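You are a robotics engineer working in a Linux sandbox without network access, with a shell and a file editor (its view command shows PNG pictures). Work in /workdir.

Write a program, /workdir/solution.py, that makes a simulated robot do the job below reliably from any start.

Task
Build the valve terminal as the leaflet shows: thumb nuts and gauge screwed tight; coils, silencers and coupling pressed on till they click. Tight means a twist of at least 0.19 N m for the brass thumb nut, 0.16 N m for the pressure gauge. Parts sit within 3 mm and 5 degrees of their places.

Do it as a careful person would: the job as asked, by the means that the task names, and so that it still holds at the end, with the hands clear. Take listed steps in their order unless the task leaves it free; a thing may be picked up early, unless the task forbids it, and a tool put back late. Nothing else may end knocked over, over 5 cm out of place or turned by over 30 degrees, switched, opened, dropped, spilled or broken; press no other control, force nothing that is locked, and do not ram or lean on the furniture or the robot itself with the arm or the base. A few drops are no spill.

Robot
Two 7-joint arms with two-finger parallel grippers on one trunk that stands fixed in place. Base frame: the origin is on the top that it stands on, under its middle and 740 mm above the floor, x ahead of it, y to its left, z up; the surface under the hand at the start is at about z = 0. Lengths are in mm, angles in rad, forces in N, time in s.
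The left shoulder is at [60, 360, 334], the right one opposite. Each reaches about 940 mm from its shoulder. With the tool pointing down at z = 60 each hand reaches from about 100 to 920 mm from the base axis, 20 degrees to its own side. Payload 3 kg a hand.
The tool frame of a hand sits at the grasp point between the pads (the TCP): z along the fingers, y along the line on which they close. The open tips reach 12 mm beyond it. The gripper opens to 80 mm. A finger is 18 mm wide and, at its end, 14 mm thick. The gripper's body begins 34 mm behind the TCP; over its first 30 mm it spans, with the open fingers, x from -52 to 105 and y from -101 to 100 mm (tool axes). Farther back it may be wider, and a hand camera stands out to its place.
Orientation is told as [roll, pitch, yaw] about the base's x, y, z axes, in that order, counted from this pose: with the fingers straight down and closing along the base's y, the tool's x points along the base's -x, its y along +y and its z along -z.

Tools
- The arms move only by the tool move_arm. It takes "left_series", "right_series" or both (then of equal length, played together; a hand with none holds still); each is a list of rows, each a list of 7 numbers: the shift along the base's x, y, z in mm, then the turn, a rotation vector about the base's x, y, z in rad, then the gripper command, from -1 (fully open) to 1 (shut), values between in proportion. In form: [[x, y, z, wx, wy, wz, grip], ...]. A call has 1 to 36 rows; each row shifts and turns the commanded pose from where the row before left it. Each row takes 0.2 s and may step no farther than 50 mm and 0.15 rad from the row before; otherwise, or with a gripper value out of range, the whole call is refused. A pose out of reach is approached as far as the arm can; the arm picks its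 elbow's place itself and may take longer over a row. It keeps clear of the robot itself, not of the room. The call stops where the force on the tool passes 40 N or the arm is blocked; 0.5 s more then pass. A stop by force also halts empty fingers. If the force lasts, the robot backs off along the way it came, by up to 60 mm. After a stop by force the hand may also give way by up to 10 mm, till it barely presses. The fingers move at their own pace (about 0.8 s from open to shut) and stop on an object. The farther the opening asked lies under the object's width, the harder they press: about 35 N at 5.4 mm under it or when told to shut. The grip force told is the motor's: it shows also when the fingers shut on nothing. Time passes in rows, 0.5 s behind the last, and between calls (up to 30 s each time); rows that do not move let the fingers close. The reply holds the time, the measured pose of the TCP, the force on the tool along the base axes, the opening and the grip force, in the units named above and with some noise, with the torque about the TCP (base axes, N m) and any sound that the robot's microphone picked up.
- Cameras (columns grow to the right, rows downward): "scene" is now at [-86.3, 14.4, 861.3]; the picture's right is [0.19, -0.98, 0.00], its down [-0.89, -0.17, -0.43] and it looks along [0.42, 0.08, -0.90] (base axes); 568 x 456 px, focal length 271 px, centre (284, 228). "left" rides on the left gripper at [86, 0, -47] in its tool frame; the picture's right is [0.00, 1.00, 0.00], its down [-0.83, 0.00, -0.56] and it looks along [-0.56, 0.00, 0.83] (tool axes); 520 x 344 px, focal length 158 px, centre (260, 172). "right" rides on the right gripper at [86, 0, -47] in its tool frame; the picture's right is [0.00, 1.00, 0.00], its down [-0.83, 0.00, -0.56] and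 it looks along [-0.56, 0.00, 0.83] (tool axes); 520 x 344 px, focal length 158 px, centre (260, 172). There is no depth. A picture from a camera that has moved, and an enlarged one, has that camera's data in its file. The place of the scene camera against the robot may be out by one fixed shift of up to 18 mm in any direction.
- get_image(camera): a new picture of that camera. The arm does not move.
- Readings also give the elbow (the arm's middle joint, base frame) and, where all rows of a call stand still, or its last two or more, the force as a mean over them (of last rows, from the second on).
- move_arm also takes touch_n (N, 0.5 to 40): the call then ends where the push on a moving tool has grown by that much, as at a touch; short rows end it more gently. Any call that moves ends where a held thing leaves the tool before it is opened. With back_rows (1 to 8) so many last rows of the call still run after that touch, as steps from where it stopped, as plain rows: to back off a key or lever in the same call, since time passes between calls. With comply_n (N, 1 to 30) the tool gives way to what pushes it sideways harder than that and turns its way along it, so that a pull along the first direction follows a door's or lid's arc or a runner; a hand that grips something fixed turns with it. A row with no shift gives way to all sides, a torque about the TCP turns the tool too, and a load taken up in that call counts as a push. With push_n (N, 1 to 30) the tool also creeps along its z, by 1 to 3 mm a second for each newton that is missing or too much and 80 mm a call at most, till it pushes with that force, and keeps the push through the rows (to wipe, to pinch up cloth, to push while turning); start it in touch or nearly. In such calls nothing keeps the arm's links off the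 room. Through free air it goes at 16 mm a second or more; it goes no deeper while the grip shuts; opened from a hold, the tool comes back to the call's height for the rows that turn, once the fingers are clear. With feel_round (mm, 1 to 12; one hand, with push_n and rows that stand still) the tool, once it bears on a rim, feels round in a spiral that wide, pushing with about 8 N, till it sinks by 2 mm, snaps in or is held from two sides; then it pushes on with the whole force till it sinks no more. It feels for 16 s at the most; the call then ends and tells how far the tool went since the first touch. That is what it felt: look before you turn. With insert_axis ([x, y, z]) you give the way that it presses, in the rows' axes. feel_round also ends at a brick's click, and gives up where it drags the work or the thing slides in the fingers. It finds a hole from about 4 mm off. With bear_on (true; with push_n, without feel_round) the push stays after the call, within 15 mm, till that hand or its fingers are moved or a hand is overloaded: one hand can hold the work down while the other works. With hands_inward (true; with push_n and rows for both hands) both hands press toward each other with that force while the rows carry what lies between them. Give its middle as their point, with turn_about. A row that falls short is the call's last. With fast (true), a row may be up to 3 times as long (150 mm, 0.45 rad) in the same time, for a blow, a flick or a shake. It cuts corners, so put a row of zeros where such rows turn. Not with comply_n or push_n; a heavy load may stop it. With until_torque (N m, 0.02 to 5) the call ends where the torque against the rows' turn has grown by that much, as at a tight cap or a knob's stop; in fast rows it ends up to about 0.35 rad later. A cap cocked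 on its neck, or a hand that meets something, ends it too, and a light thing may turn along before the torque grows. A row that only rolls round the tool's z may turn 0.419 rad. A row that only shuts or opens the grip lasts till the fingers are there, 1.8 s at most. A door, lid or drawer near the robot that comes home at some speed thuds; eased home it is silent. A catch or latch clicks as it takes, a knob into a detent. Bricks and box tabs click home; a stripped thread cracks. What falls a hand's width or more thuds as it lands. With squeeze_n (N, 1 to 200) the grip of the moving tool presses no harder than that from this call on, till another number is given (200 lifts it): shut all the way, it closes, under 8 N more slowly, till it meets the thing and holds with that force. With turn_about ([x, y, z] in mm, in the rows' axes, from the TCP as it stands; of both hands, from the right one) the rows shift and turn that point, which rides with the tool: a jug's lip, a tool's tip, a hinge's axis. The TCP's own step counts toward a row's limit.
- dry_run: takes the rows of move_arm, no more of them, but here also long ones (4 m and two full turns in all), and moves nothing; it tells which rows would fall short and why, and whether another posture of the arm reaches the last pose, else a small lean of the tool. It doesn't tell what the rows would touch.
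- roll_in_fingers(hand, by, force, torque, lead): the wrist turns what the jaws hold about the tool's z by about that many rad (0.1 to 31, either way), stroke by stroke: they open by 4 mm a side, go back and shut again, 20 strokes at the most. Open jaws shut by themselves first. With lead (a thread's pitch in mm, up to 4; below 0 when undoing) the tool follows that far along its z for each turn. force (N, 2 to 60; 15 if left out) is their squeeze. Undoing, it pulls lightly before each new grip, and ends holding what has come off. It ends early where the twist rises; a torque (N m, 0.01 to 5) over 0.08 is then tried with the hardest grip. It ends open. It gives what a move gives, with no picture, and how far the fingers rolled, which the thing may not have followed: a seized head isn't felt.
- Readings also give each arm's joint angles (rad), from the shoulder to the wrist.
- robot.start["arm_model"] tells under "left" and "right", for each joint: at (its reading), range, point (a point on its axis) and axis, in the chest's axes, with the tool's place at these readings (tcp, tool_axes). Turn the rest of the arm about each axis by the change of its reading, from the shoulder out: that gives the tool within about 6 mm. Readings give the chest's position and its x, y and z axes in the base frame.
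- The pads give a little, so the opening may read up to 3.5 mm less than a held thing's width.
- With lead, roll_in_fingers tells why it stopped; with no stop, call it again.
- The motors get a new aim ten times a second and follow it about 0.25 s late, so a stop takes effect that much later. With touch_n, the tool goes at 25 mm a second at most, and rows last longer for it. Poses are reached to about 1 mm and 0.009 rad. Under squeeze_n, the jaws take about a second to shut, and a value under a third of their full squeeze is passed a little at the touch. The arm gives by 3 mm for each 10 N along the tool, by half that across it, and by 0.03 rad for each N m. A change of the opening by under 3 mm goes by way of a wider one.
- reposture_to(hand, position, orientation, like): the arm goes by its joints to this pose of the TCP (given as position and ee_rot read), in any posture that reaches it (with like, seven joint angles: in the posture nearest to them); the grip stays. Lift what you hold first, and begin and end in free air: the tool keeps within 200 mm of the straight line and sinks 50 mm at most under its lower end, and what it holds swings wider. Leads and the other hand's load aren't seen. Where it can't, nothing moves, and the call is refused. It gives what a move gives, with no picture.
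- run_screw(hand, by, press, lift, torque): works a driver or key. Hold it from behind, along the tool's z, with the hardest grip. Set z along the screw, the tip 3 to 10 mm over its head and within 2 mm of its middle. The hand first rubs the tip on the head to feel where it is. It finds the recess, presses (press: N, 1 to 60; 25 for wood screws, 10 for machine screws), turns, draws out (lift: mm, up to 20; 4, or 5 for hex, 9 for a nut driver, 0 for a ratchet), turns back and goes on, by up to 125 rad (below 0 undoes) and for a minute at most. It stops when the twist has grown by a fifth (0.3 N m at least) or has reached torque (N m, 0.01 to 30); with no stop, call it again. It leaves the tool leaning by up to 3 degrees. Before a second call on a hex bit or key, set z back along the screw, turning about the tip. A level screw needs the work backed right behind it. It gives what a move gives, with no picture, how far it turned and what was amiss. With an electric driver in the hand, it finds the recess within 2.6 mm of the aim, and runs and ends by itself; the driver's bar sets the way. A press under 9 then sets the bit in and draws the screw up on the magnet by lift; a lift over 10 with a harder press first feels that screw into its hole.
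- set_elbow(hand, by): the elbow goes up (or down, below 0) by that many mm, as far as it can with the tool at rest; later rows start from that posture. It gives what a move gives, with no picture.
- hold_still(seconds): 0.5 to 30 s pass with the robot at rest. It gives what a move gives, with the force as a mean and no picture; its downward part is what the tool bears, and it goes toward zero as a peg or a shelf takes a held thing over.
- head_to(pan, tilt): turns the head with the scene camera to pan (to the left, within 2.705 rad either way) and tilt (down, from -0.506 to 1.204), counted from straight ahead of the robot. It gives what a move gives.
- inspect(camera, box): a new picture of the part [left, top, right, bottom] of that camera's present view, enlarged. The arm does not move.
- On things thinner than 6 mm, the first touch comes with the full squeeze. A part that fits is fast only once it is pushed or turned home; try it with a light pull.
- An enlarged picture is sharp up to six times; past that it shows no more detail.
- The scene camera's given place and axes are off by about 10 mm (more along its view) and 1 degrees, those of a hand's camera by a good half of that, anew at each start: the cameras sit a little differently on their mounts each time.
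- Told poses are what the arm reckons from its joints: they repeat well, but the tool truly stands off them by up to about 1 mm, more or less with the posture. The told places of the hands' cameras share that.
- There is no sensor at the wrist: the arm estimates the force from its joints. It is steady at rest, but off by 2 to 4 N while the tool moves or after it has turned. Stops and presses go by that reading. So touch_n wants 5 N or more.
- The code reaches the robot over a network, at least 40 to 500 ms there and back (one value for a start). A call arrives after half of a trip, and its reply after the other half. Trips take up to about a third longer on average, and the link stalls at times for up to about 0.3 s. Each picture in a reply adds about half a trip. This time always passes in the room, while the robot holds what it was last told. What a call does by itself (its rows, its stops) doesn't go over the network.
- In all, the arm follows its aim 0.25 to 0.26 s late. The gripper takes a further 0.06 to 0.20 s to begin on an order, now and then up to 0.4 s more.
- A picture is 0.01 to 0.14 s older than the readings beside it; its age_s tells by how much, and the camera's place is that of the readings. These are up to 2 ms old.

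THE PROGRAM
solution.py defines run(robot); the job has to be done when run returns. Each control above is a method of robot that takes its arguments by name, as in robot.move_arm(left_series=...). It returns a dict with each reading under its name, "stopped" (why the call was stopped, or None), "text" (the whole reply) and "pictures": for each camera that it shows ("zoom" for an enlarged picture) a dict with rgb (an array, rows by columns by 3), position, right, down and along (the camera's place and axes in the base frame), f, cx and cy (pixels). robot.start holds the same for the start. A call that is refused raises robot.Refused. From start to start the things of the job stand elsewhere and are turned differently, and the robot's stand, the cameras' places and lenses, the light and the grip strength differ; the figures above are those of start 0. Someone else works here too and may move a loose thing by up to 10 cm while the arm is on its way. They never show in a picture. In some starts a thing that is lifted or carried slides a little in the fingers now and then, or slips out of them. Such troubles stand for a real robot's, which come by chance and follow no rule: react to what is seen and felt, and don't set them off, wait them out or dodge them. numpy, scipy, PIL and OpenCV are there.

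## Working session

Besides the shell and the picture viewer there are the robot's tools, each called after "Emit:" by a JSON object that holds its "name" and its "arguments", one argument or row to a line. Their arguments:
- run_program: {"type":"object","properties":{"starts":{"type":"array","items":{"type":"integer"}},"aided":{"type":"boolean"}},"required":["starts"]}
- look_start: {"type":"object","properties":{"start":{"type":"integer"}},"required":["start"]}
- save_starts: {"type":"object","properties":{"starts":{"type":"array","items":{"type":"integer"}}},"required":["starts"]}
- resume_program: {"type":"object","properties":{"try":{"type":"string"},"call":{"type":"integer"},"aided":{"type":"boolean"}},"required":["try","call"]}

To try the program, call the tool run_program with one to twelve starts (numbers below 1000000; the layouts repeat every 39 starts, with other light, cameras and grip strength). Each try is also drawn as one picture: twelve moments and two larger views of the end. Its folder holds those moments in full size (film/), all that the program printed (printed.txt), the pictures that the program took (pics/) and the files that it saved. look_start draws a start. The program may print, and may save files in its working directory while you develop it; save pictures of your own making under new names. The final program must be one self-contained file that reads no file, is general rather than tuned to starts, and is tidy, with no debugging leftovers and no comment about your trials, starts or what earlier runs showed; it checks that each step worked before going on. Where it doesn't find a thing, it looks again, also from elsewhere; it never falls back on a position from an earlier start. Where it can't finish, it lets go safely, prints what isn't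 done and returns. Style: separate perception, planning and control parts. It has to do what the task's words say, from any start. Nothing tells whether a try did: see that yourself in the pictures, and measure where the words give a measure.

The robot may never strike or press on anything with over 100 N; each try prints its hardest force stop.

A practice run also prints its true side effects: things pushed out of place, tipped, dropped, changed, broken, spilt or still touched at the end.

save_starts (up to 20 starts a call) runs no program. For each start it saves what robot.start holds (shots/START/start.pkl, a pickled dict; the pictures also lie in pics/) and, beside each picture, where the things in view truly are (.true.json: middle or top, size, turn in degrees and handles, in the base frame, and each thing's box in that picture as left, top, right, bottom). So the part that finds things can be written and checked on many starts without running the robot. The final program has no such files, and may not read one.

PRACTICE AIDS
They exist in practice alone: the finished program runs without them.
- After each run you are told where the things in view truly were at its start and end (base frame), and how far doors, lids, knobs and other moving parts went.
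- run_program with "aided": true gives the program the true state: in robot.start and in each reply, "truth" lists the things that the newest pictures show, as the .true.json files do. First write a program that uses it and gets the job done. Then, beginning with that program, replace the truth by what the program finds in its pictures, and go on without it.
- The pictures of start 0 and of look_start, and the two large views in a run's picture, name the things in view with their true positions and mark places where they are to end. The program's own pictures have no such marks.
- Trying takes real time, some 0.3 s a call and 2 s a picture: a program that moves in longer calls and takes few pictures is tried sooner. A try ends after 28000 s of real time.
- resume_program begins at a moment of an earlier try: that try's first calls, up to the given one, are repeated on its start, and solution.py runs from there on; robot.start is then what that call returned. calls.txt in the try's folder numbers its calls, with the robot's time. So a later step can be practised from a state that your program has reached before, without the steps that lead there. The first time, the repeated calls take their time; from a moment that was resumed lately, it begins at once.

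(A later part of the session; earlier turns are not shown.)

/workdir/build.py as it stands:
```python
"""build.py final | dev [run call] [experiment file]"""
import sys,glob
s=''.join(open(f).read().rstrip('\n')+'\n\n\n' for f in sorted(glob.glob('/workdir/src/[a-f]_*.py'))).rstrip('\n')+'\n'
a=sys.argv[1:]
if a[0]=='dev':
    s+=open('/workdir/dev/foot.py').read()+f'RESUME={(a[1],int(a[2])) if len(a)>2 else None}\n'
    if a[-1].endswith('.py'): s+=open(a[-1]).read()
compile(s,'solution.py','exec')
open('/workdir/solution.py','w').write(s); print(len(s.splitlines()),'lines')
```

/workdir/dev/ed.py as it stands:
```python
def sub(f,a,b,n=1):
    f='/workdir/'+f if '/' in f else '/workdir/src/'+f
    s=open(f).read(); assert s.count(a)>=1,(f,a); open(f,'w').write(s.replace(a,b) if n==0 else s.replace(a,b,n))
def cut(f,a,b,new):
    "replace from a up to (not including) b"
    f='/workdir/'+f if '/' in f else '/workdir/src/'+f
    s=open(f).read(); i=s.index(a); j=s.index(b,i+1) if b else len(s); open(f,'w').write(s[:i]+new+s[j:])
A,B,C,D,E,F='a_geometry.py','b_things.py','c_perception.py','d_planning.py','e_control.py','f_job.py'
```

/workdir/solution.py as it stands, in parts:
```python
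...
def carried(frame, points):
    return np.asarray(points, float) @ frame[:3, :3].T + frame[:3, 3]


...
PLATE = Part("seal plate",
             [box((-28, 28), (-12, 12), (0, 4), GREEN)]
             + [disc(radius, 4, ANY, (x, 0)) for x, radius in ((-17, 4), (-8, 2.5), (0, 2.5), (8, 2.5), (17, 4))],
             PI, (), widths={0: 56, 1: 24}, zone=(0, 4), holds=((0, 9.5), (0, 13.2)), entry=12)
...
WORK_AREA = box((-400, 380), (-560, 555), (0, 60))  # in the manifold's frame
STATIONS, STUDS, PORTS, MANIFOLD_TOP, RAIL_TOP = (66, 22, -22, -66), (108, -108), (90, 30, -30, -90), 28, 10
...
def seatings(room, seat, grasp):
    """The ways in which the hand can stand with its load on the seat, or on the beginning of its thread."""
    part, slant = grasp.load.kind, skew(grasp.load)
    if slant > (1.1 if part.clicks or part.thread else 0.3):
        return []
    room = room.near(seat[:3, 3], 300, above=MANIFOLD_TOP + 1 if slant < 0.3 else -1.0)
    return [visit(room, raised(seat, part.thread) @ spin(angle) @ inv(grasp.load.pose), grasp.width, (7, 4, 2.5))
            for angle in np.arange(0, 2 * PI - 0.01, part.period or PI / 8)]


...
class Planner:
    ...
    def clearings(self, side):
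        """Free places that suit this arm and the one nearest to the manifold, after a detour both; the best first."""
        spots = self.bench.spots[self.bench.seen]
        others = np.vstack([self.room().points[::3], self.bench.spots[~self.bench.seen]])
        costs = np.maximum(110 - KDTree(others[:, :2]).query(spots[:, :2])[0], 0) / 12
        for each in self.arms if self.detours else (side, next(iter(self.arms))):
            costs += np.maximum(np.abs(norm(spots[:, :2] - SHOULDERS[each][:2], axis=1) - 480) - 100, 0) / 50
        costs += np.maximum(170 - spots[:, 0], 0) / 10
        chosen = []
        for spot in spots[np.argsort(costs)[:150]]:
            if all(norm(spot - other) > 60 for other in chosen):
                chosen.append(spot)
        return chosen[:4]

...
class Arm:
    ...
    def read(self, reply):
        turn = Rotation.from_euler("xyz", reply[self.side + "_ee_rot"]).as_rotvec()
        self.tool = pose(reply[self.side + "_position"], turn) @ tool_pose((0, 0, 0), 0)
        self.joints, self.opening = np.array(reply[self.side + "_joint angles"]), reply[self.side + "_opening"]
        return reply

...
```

View /workdir/dev/m.png

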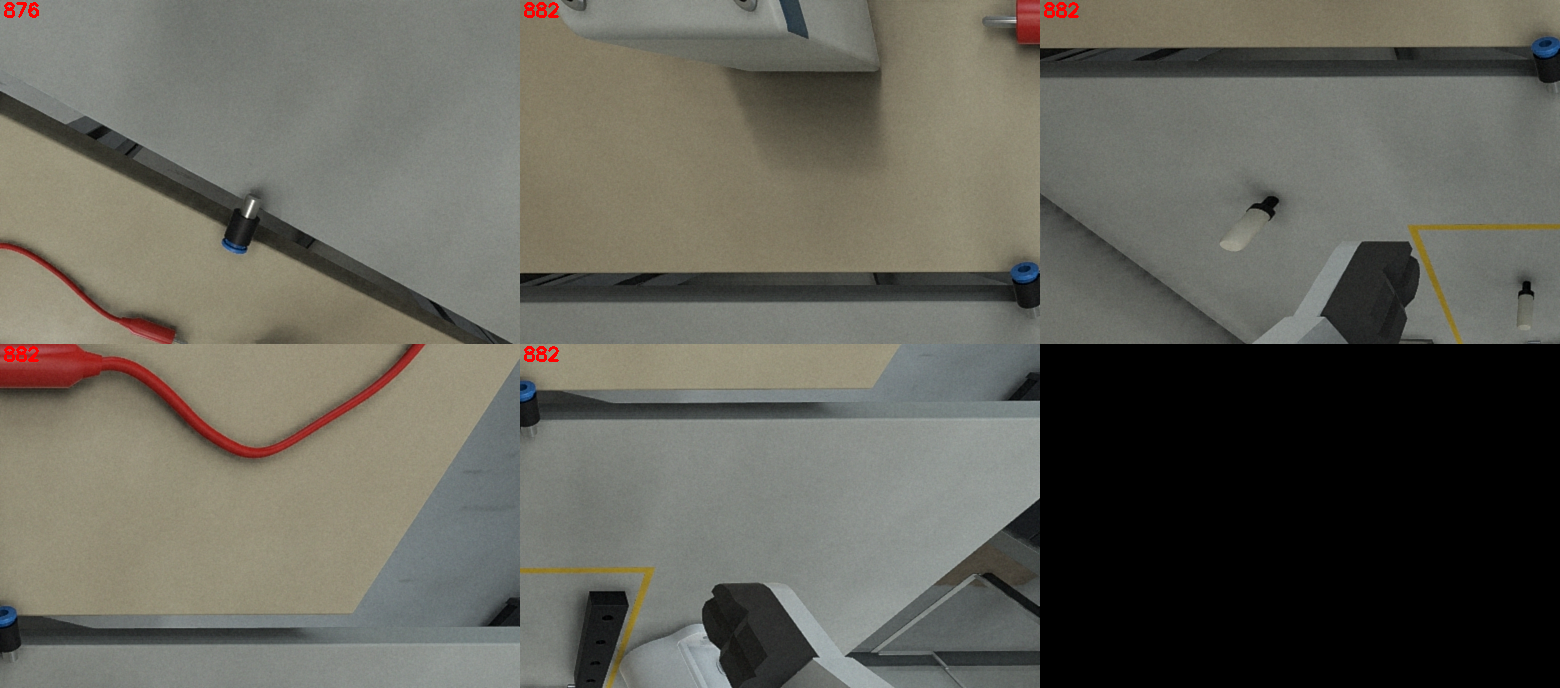

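```bash
cd /workdir; sed -n '463,540p' src/c_perception.py; grep -n "^def \|^class \|    def " src/c_perception.py
```

```text
    def on_seat(self, step):
        seat = self.frame @ step.seat
        return next((thing for thing in self.seated
                     if thing.kind is step.part and norm(thing.pose[:2, 3] - seat[:2, 3]) < 8), None)

    def built(self):
        return self.fixed + self.seated

    def in_view(self, ground, points):
        return ground.shows(points) & ~hidden(points, ground.eye, self.built())

    def has_room_for(self, thing):
        inside = gaps([WORK_AREA], carried(inv(self.frame), [thing.middle * (1, 1, 0)]))[0] <= 0
        return inside and distance(thing.middle, self.built()) > 0

    def take_stock(self, views, points):
        """Renews what is known round the points: first checks the known parts, then looks for others.

        Gives the things that were found there. One that was clearly seen before is kept in mind if it is missed once.
        """
        ground = Ground(views, points.min(0), points.max(0))
        foreign = [thing for thing in self.loose if thing.kind not in PARTS and thing.match > 0.7]
        for thing in self.built() + foreign:
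            ground.explain(thing, 8 if thing.kind is LEAFLET else 3.5)

        def shown(thing):
            return self.in_view(ground, thing.points()[::5]).mean()

        def judge(readings):
            return best_fit(views, readings, self.built(), 0.5) if readings[0].kind in PARTS else readings[0]

        found = []
        for thing in sorted(self.loose, key=lambda thing: -thing.match):
            if thing.kind in PARTS and shown(thing) > 0.6:
                again = ground.polish(thing, 0.06 * bool(thing.kind.period))[1]
                if again.match > 0.15 and norm(again.middle - thing.middle) < 10:
                    again = best_fit(views, [again, Thing(thing.kind, thing.pose, again.match)], self.built(), 0.65)
                    if again:
                        found.append(again)
                        ground.explain(again)
        found += [thing for thing in ground.recognise((*PARTS, HOLDER, CAP), self.floors, judge)
                  if shown(thing) > 0.6 and self.has_room_for(thing)]
        shading = self.built() + [thing for thing in found + self.loose if thing.kind is not CLUTTER]
        found, kept = [thing for thing in found if thing.kind is not CLUTTER or distance(thing.middle, shading) > 16], []
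        for thing in self.loose:
            missed = thing not in foreign and shown(thing) > 0.9
            thing.match -= 0.5 * missed
            if thing.match >= 0 and not any(norm(other.middle - thing.middle) < 20 for other in found
                                            if other.kind is thing.kind or (missed and other.match > thing.match)):
                kept.append(thing)
        self.loose = found + kept
        self.seen |= self.in_view(ground, self.spots) & self.in_view(ground, self.spots + (0, 0, 40))
        for thing in found:
            rail = Thing(RAIL, moved(self.frame, (thing.middle - self.frame[:3, 3]) * (1, 1, 0)))
            if thing.kind is PLATE and abs(thing.pose[2, 3] - RAIL_TOP) < 1 and all(
                    norm(rail.middle - other.middle) > 15 for other in self.keep_out):
                self.keep_out.append(rail)
        return found

    def floors(self, kind, point, slack):
        """The heights at which a thing within some slack of a point may rest: on a level, or loosely on its seat."""
        floors = [RAIL_TOP, 0] if kind is PLATE else [0]
        for thing in self.fixed[:1] + [thing for thing in self.seated if thing.kind.period]:
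            body = thing.kind.solids[0]
            top = carried(thing.pose, body.middle + body.half)[2]
            if gaps([body], carried(inv(thing.pose), [(*point[:2], top)]))[0] < 5 + slack * top / 40:
                floors.append(round(top))
        for step in STEPS:
            near = norm((self.frame @ step.seat)[:2, 3] - point[:2]) < 15 + slack
            if step.part is kind and near and not self.on_seat(step):
                floors.append(step.seat[2, 3] + kind.thread + 5 * kind.clicks)
        return list(dict.fromkeys(floors))
5:def colour_shares(colours):
15:def camera_pose(picture):
23:class View:
26:    def __init__(self, picture, correction, screens):
42:    def sample(self, points):
55:def expected_edges(kind, eye, grain):
71:def hidden(points, eye, things):
80:def find_edges(view, kind, frame, reach, others=()):
94:    def likeness(wanted, other):
115:def fit_pose(views, thing, leeway, others=(), axes=np.eye(3), reach=4.0, pivot=None):
141:def best_first(scored):
149:class Ground:
156:    def __init__(self, views, low, high, height=0.0):
174:    def point(self, cells):
178:    def along_sight(self, points, z):
183:    def widened(self, mask, by):
187:    def render(self, thing):
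197:    def shows(self, points):
203:    def explain(self, thing, margin=2.5):
211:    def score(self, thing, seed=None):
242:    def polish(self, thing, swing):
251:    def seeds(self, colour):
268:    def holes(self, mask):
272:    def readings(self, seed, kinds, floors):
293:    def recognise(self, kinds, floors, judge):
314:def find_manifold(views, low, high, yaws):
338:def find_leaflet(ground, manifold):
352:def usual_leaflet(manifold):
357:def calibrate(views, sightings, manifold, manifold_leeway):
366:    def unpack(values):
369:    def misses(values, matches):
374:    def rough_match(view, sighting):
378:    def edge_match(view, frame, reach):
394:def calibrate_closely(views, sightings, manifold):
408:def best_fit(views, readings, others, least):
415:def fit_load(views, tool, load):
429:def fit_seated(views, thing, others):
440:class Bench:
443:    def __init__(self, frames):
451:    def fix(self, thing):
457:    def things(self):
460:    def seat(self, step, side):
463:    def on_seat(self, step):
468:    def built(self):
471:    def in_view(self, ground, points):
474:    def has_room_for(self, thing):
478:    def take_stock(self, views, points):
488:        def shown(thing):
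491:        def judge(readings):
522:    def floors(self, kind, point, slack):
```

```bash
cd /workdir; sed -n '468,492p' runs/025_start92/out.txt | cut -c1-230; echo; sed -n '1068,1112p' runs/025_start45/out.txt | grep -v "inspect\|dry ok" | cut -c1-230
```

```text
  #345 t532  {right: 5} [413.0, -727.3, 115.0] [0.005, 0.002, 0.251] F [0.7, -0.9, -2.8] T -0.17 o 15.7 q 
  #346 t535 reposture_to {hand: right, position: [364.62, -633.14, 146.49], orientation: [0.11, 0.08, 0.84], like: [0.42, -0.02, -1.13, 2.62, -0.16, 0.66, -1.42]} [364.9, -632.7, 146.0] [0.11, 0.082, 0.841] F [-0.5, -0.2, -2.4] T 
  #347 t536 reposture_to {hand: right, position: [338.74, -493.75, 119.25], orientation: [0.06, 0.02, 1.57], like: [0.65, -0.52, -1.33, 2.91, -0.99, 0.68, -1.31]} [338.6, -493.4, 118.9] [0.056, 0.021, 1.564] F [-2.2, -1.4, -3.8] T
  #348 dry ok
  #349 t537  {right: 1} [338.6, -494.5, 118.5] [0.054, 0.02, 1.566] F [-1.6, 0.2, -4.7] T -0.09 o 15.7 q 
  #350 t538  {right: 1} [338.6, -494.5, 114.3] [0.054, 0.02, 1.566] F [-1.7, 0.4, -3.0] T -0.06 o 15.7 q 
  #351 inspect right [134, 184, 376, 344]
fit_load: bar(-94.8,0.0,12.7 y0.0 t179.8 m1.00) -> bar(-94.8,-0.2,12.7 y0.2 t179.7 m0.69) TRUE-est [ 0.2 -0.1  0.3] y-90.0 t3 
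  #352 t540  {right: 4, touch_n: 8} [339.2, -494.0, 98.1] [0.0, 0.007, 1.573] F [0.3, 0.6, -0.8] T -0.05 o 15.7 q 
  #353 t544  {right: 15, push_n: 8, comply_n: 3} [338.8, -494.8, 73.7] [0.009, -0.007, 1.576] F [1.8, -1.1, -3.9] T -0.38 o 15.7 q [1.2, -0.1, -1.8, 3.0, -0.5, 0.2, -1.7]
  #354 t545  {right: 5, push_n: 8, comply_n: 3} [339.4, -495.5, 70.7] [0.009, -0.019, 1.578] F [-2.2, 0.1, 3.2] T -0.06 o 15.7 q  stopped in row 3 (right hand): the force on the tool passed its limit at 42 N (the readings are from
  #355 t547  {right: 1} [339.3, -495.4, 70.6] [0.009, -0.019, 1.578] F [0.3, -0.6, -1.2] T -0.02 o 30.7 q 
  #356 t548  {right: 3} [338.9, -495.5, 121.6] [0.129, -0.026, 1.574] F [0.7, -0.3, -1.2] T 0.09 o 30.7 q 
  #357 inspect right [116, 134, 381, 310]
fit_seated: bar(339.2,-399.1,60.0 y89.7 t0.0 m1.00) -> bar(339.1,-399.1,59.9 y89.9 t0.0 m0.92) TRUE-est [-0.2 -0.9  0. ] y-90.0 t0 
== put_on 9 thumb nut call 357 t548
  #358 dry ok
  #359 t552  {right: 13} [274.6, -644.1, 150.5] [0.003, -0.004, -0.001] F [3.4, 0.0, 1.6] T 0.04 o 80.0 q [-0.0, -0.3, -1.0, 2.8, -0.6, 0.6, -0.5]
  #360 inspect right [0, 0, 264, 175]
  #361 inspect right [0, 112, 264, 286]
  #362 inspect right [256, 0, 520, 175]
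  #363 inspect right [256, 112, 520, 286]
take_stock: nut(208.6,-448.0,0.0 y85.4 t0.0 m1.00) nut(157.7,-454.4,-0.0 y97.4 t0.0 m0.98) holder(269.6,-668.9,0.0 y89.8 t0.0 m0.98) gauge(184.7,-551.0,-0.0 y144.0 t0.0 m0.84) cpu6.5
plan: thumb nut of 2: right cost 9.5 nut(208.6,-448.0,0.0 y85.4 t0.0 m1.00) [209.4,-447.8,15.3 h15 l-17] w24.5 o42.5 c0.0 cpu2.8
  #364 t565 reposture_to {hand: right, position: [346.81, -654.32, 149.16], orientation: [-0.38, 0.03, 0.19], like: [0.29, -0.15, -1.19, 2.74, -1.25, 0.35, 0.07]} [346.8, -654.5, 149.3] [-0.379, 0.03, 0.188] F [1.8, -1.5, 1.5] T -

  #805 t1615  {left: 1, touch_n: 8} [218.3, -380.5, 25.5] [0.004, -0.298, 2.883] F [0.2, -0.2, -0.2] T 0.0 o 35.5 q 
  #806 t1616  {left: 1} [218.3, -380.5, 25.4] [0.004, -0.298, 2.883] F [0.2, 0.4, -0.2] T 0.03 o 15.7 q 
  #807 t1618  {left: 5} [218.1, -380.4, 127.2] [0.004, -0.298, 2.883] F [-2.3, -0.5, 1.8] T -0.09 o 15.7 q 
  #809 t1625  {left: 25} [284.3, -170.4, 126.7] [0.001, -0.3, -0.009] F [-4.5, -2.8, 4.6] T 0.32 o 15.7 q [0.5, 0.5, 0.8, 2.1, -1.0, 0.8, 1.9]
  #810 t1626  {left: 2} [285.2, -170.5, 69.9] [0.002, -0.3, -0.002] F [-4.4, 0.3, 3.9] T 0.14 o 15.7 q 
fit_load: coupling(6.4,0.0,24.7 y180.0 t162.9 m1.00) -> coupling(6.6,-0.0,25.6 y180.0 t163.0 m0.64)  
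  #812 t1628  {left: 3, touch_n: 8} [285.2, -170.6, 58.7] [0.002, -0.3, 0.0] F [-2.1, -0.6, 0.3] T 0.1 o 15.7 q 
  #813 t1629  {left: 1, touch_n: 8} [285.1, -170.6, 58.9] [0.002, -0.3, 0.0] F [-0.1, 0.1, -0.2] T 0.03 o 15.7 q 
  #814 t1632  {left: 11, push_n: 8, comply_n: 3} [285.0, -171.9, 53.0] [0.012, -0.304, -0.007] F [-0.6, -1.0, 7.4] T -0.05 o 15.7 q [0.6, 0.7, 0.6, 2.1, -1.2, 0.7, 2.1]
  #815 t1635  {left: 9, push_n: 8, comply_n: 3} [285.0, -172.2, 52.9] [0.012, -0.305, -0.007] F [0.6, 1.6, 9.8] T -0.09 o 15.7 q [0.6, 0.7, 0.6, 2.1, -1.2, 0.7, 2.1]
  #816 t1640  {left: 6, push_n: 10, feel_round: 3} [287.6, -169.9, 45.2] [0.014, -0.304, -0.007] F [1.0, 2.4, 2.0] T -0.04 o 15.7 q  the left tool went since the first touch: [2.3, 2.0, -7.8] stopped in row 6 (left hand): it sank 
  #817 t1642  {left: 8, push_n: 16, comply_n: 3} [287.7, -170.1, 42.7] [0.007, -0.304, -0.004] F [-0.1, 1.4, 14.0] T 0.01 o 15.7 q 
  #818 t1645  {left: 8, push_n: 24, comply_n: 3} [287.7, -170.0, 42.6] [0.002, -0.305, -0.002] F [0.3, 1.2, 23.6] T 0.05 o 15.7 q 
  #819 t1647  {left: 8, push_n: 30, comply_n: 3} [287.7, -170.0, 42.6] [0.002, -0.305, -0.002] F [-1.7, 2.7, 30.1] T 0.02 o 15.7 q 
trying again: the hose coupling stays 0.2 mm short of its seat
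  #820 t1649  {left: 6} [286.5, -166.1, 114.8] [0.014, -0.305, -0.007] F [0.6, -0.1, 0.3] T -0.16 o 15.7 q 
  #821 t1651 reposture_to {hand: left, position: [299.68, -165.56, 189.45], orientation: [0.13, -0.38, -0.48], like: [0.49, 0.31, 0.72, 2.19, -0.91, 0.71, 1.41]} [300.1, -165.5, 189.3] [0.129, -0.374, -0.478] F [-0.2, 2.2, -1.9] T
  #822 t1653 reposture_to {hand: left, position: [271.04, -153.78, 111.14], orientation: [0.12, -0.22, -0.26], like: [1.16, 0.38, 0.05, 2.2, -0.48, 0.6, 1.37]} [271.0, -154.2, 111.1] [0.124, -0.22, -0.26] F [-1.5, 1.4, -0.5] T -0.
  #823 t1655 reposture_to {hand: left, position: [285.31, -169.27, 128.0], orientation: [0.0, -0.3, -0.0], like: [1.84, 0.44, -0.62, 2.21, -0.06, 0.48, 1.33]} [284.9, -169.4, 127.7] [-0.003, -0.3, -0.002] F [1.4, 0.1, -0.4] T -0.1
  #825 t1656  {left: 1} [286.0, -170.0, 128.4] [0.007, -0.29, -0.005] F [0.2, 1.3, 0.1] T -0.23 o 15.7 q 
  #826 t1658  {left: 2} [285.3, -169.7, 71.7] [0.002, -0.291, -0.002] F [-1.1, 1.0, -0.4] T -0.17 o 15.7 q 
fit_load: coupling(6.6,-0.0,25.6 y180.0 t163.0 m0.64) -> coupling(6.6,-0.0,25.6 y180.0 t163.0 m0.65)  
  #828 t1660  {left: 4, touch_n: 8} [285.7, -170.3, 59.5] [0.002, -0.291, -0.002] F [2.4, -0.4, -1.4] T 0.15 o 15.7 q 
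  #829 t1663  {left: 12, push_n: 8, comply_n: 3} [287.2, -170.1, 46.6] [0.002, -0.291, -0.002] F [1.1, 0.7, 8.3] T 0.03 o 16.0 q [1.7, 0.6, -0.5, 2.2, -0.0, 0.3, 1.3]
  #830 t1665  {left: 6, push_n: 8, comply_n: 3} [287.2, -170.1, 46.6] [0.002, -0.291, -0.002] F [1.4, 0.8, 8.1] T 0.03 o 16.0 q 
  #831 t1667  {left: 8, push_n: 16, comply_n: 3} [287.0, -170.1, 43.0] [0.0, -0.291, -0.002] F [2.4, -1.9, 1.1] T 0.08 o 16.0 q  heard: snap stopped in row 5 (left hand): the force on the tool passed its limit at 40 N (the reading
  #832 t1669  {left: 1} [286.9, -170.0, 43.0] [0.0, -0.291, -0.002] F [0.9, -0.3, 0.6] T 0.07 o 21.8 q 
  #833 t1670  {left: 4} [286.6, -169.8, 115.9] [0.0, -0.291, -0.004] F [2.2, -0.3, 0.5] T 0.06 o 21.8 q 
fit_seated: coupling(286.4,-170.0,16.0 y-0.2 t0.0 m1.00) -> coupling(286.8,-170.3,16.5 y-0.2 t0.1 m0.89)  
== put_on 16 silencer call 834 t1670
plan: silencer of 2: left cost 0.9 silencer(416.9,89.1,-0.0 y41.0 t0.0 m0.84) [416.9,89.1,41.0 h-45 l0] w16 o34 c0.0 
  #836 t1674  {left: 8} [416.9, 89.7, 142.6] [0.0, 0.0, -0.787] F [0.5, 0.8, -1.7] T -0.04 o 33.9 q 
take_stock: silencer(417.6,88.6,-0.0 y43.7 t0.0 m0.88) 
plan: silencer of 1: left cost 0.8 silencer(417.6,88.6,-0.0 y43.7 t0.0 m0.88) [417.6,88.7,41.0 h-45 l0] w16 o34 c0.0 
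  #838 t1677  {left: 3} [417.6, 88.6, 64.6] [0.002, 0.002, -0.785] F [2.8, 2.0, -0.9] T -0.08 o 33.9 q 
fit[fetch]: silencer(417.6,88.6,-0.0 y43.7 t0.0 m0.88) -> silencer(417.6,88.4,-0.0 y41.3 t0.0 m0.91)  TRUE-est [ -84.6 -449.4    0.5] y-62.0 t0
fit[fetch]: silencer(417.6,88.4,-0.0 y41.3 t0.0 m0.91) -> silencer(417.6,88.5,-0.0 y38.3 t0.0 m0.92)  TRUE-est [ -84.6 -449.6    0.5] y-62.0 t0
```

```bash
cd /workdir/dev && python - <<'E'
from ed import *
sub(D,"above=MANIFOLD_TOP + 1 if slant < 0.3 else -1.0","above=MANIFOLD_TOP + 1 if slant < 0.15 or part is PLATE else -1.0")
sub(D,"""        spots = self.bench.spots[self.bench.seen]
        others""","""        outward = np.abs(carried(inv(self.bench.frame), self.bench.spots) - WORK_AREA.middle) - WORK_AREA.half
        spots = self.bench.spots[self.bench.seen & (outward[:, :2].max(1) < -110)]
        others""")
E
cd .. && python build.py dev && python -c "import ast;ast.parse(open('solution.py').read())" && tail -5 solution.py && grep -n "RESUME *=" solution.py
```

```text
2293 lines
    try: (globals().get('experiment') or _run)(robot)
    except Exception: print(_tb.format_exc()); print(_tb.format_exc()[-600:], file=out)
    print(f'END t{robot.t:.0f} real {_time.time() - t:.0f} cpu {_time.process_time():.0f}', flush=True)
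    _sys.stdout = out
RESUME=None
2293:RESUME=None
```

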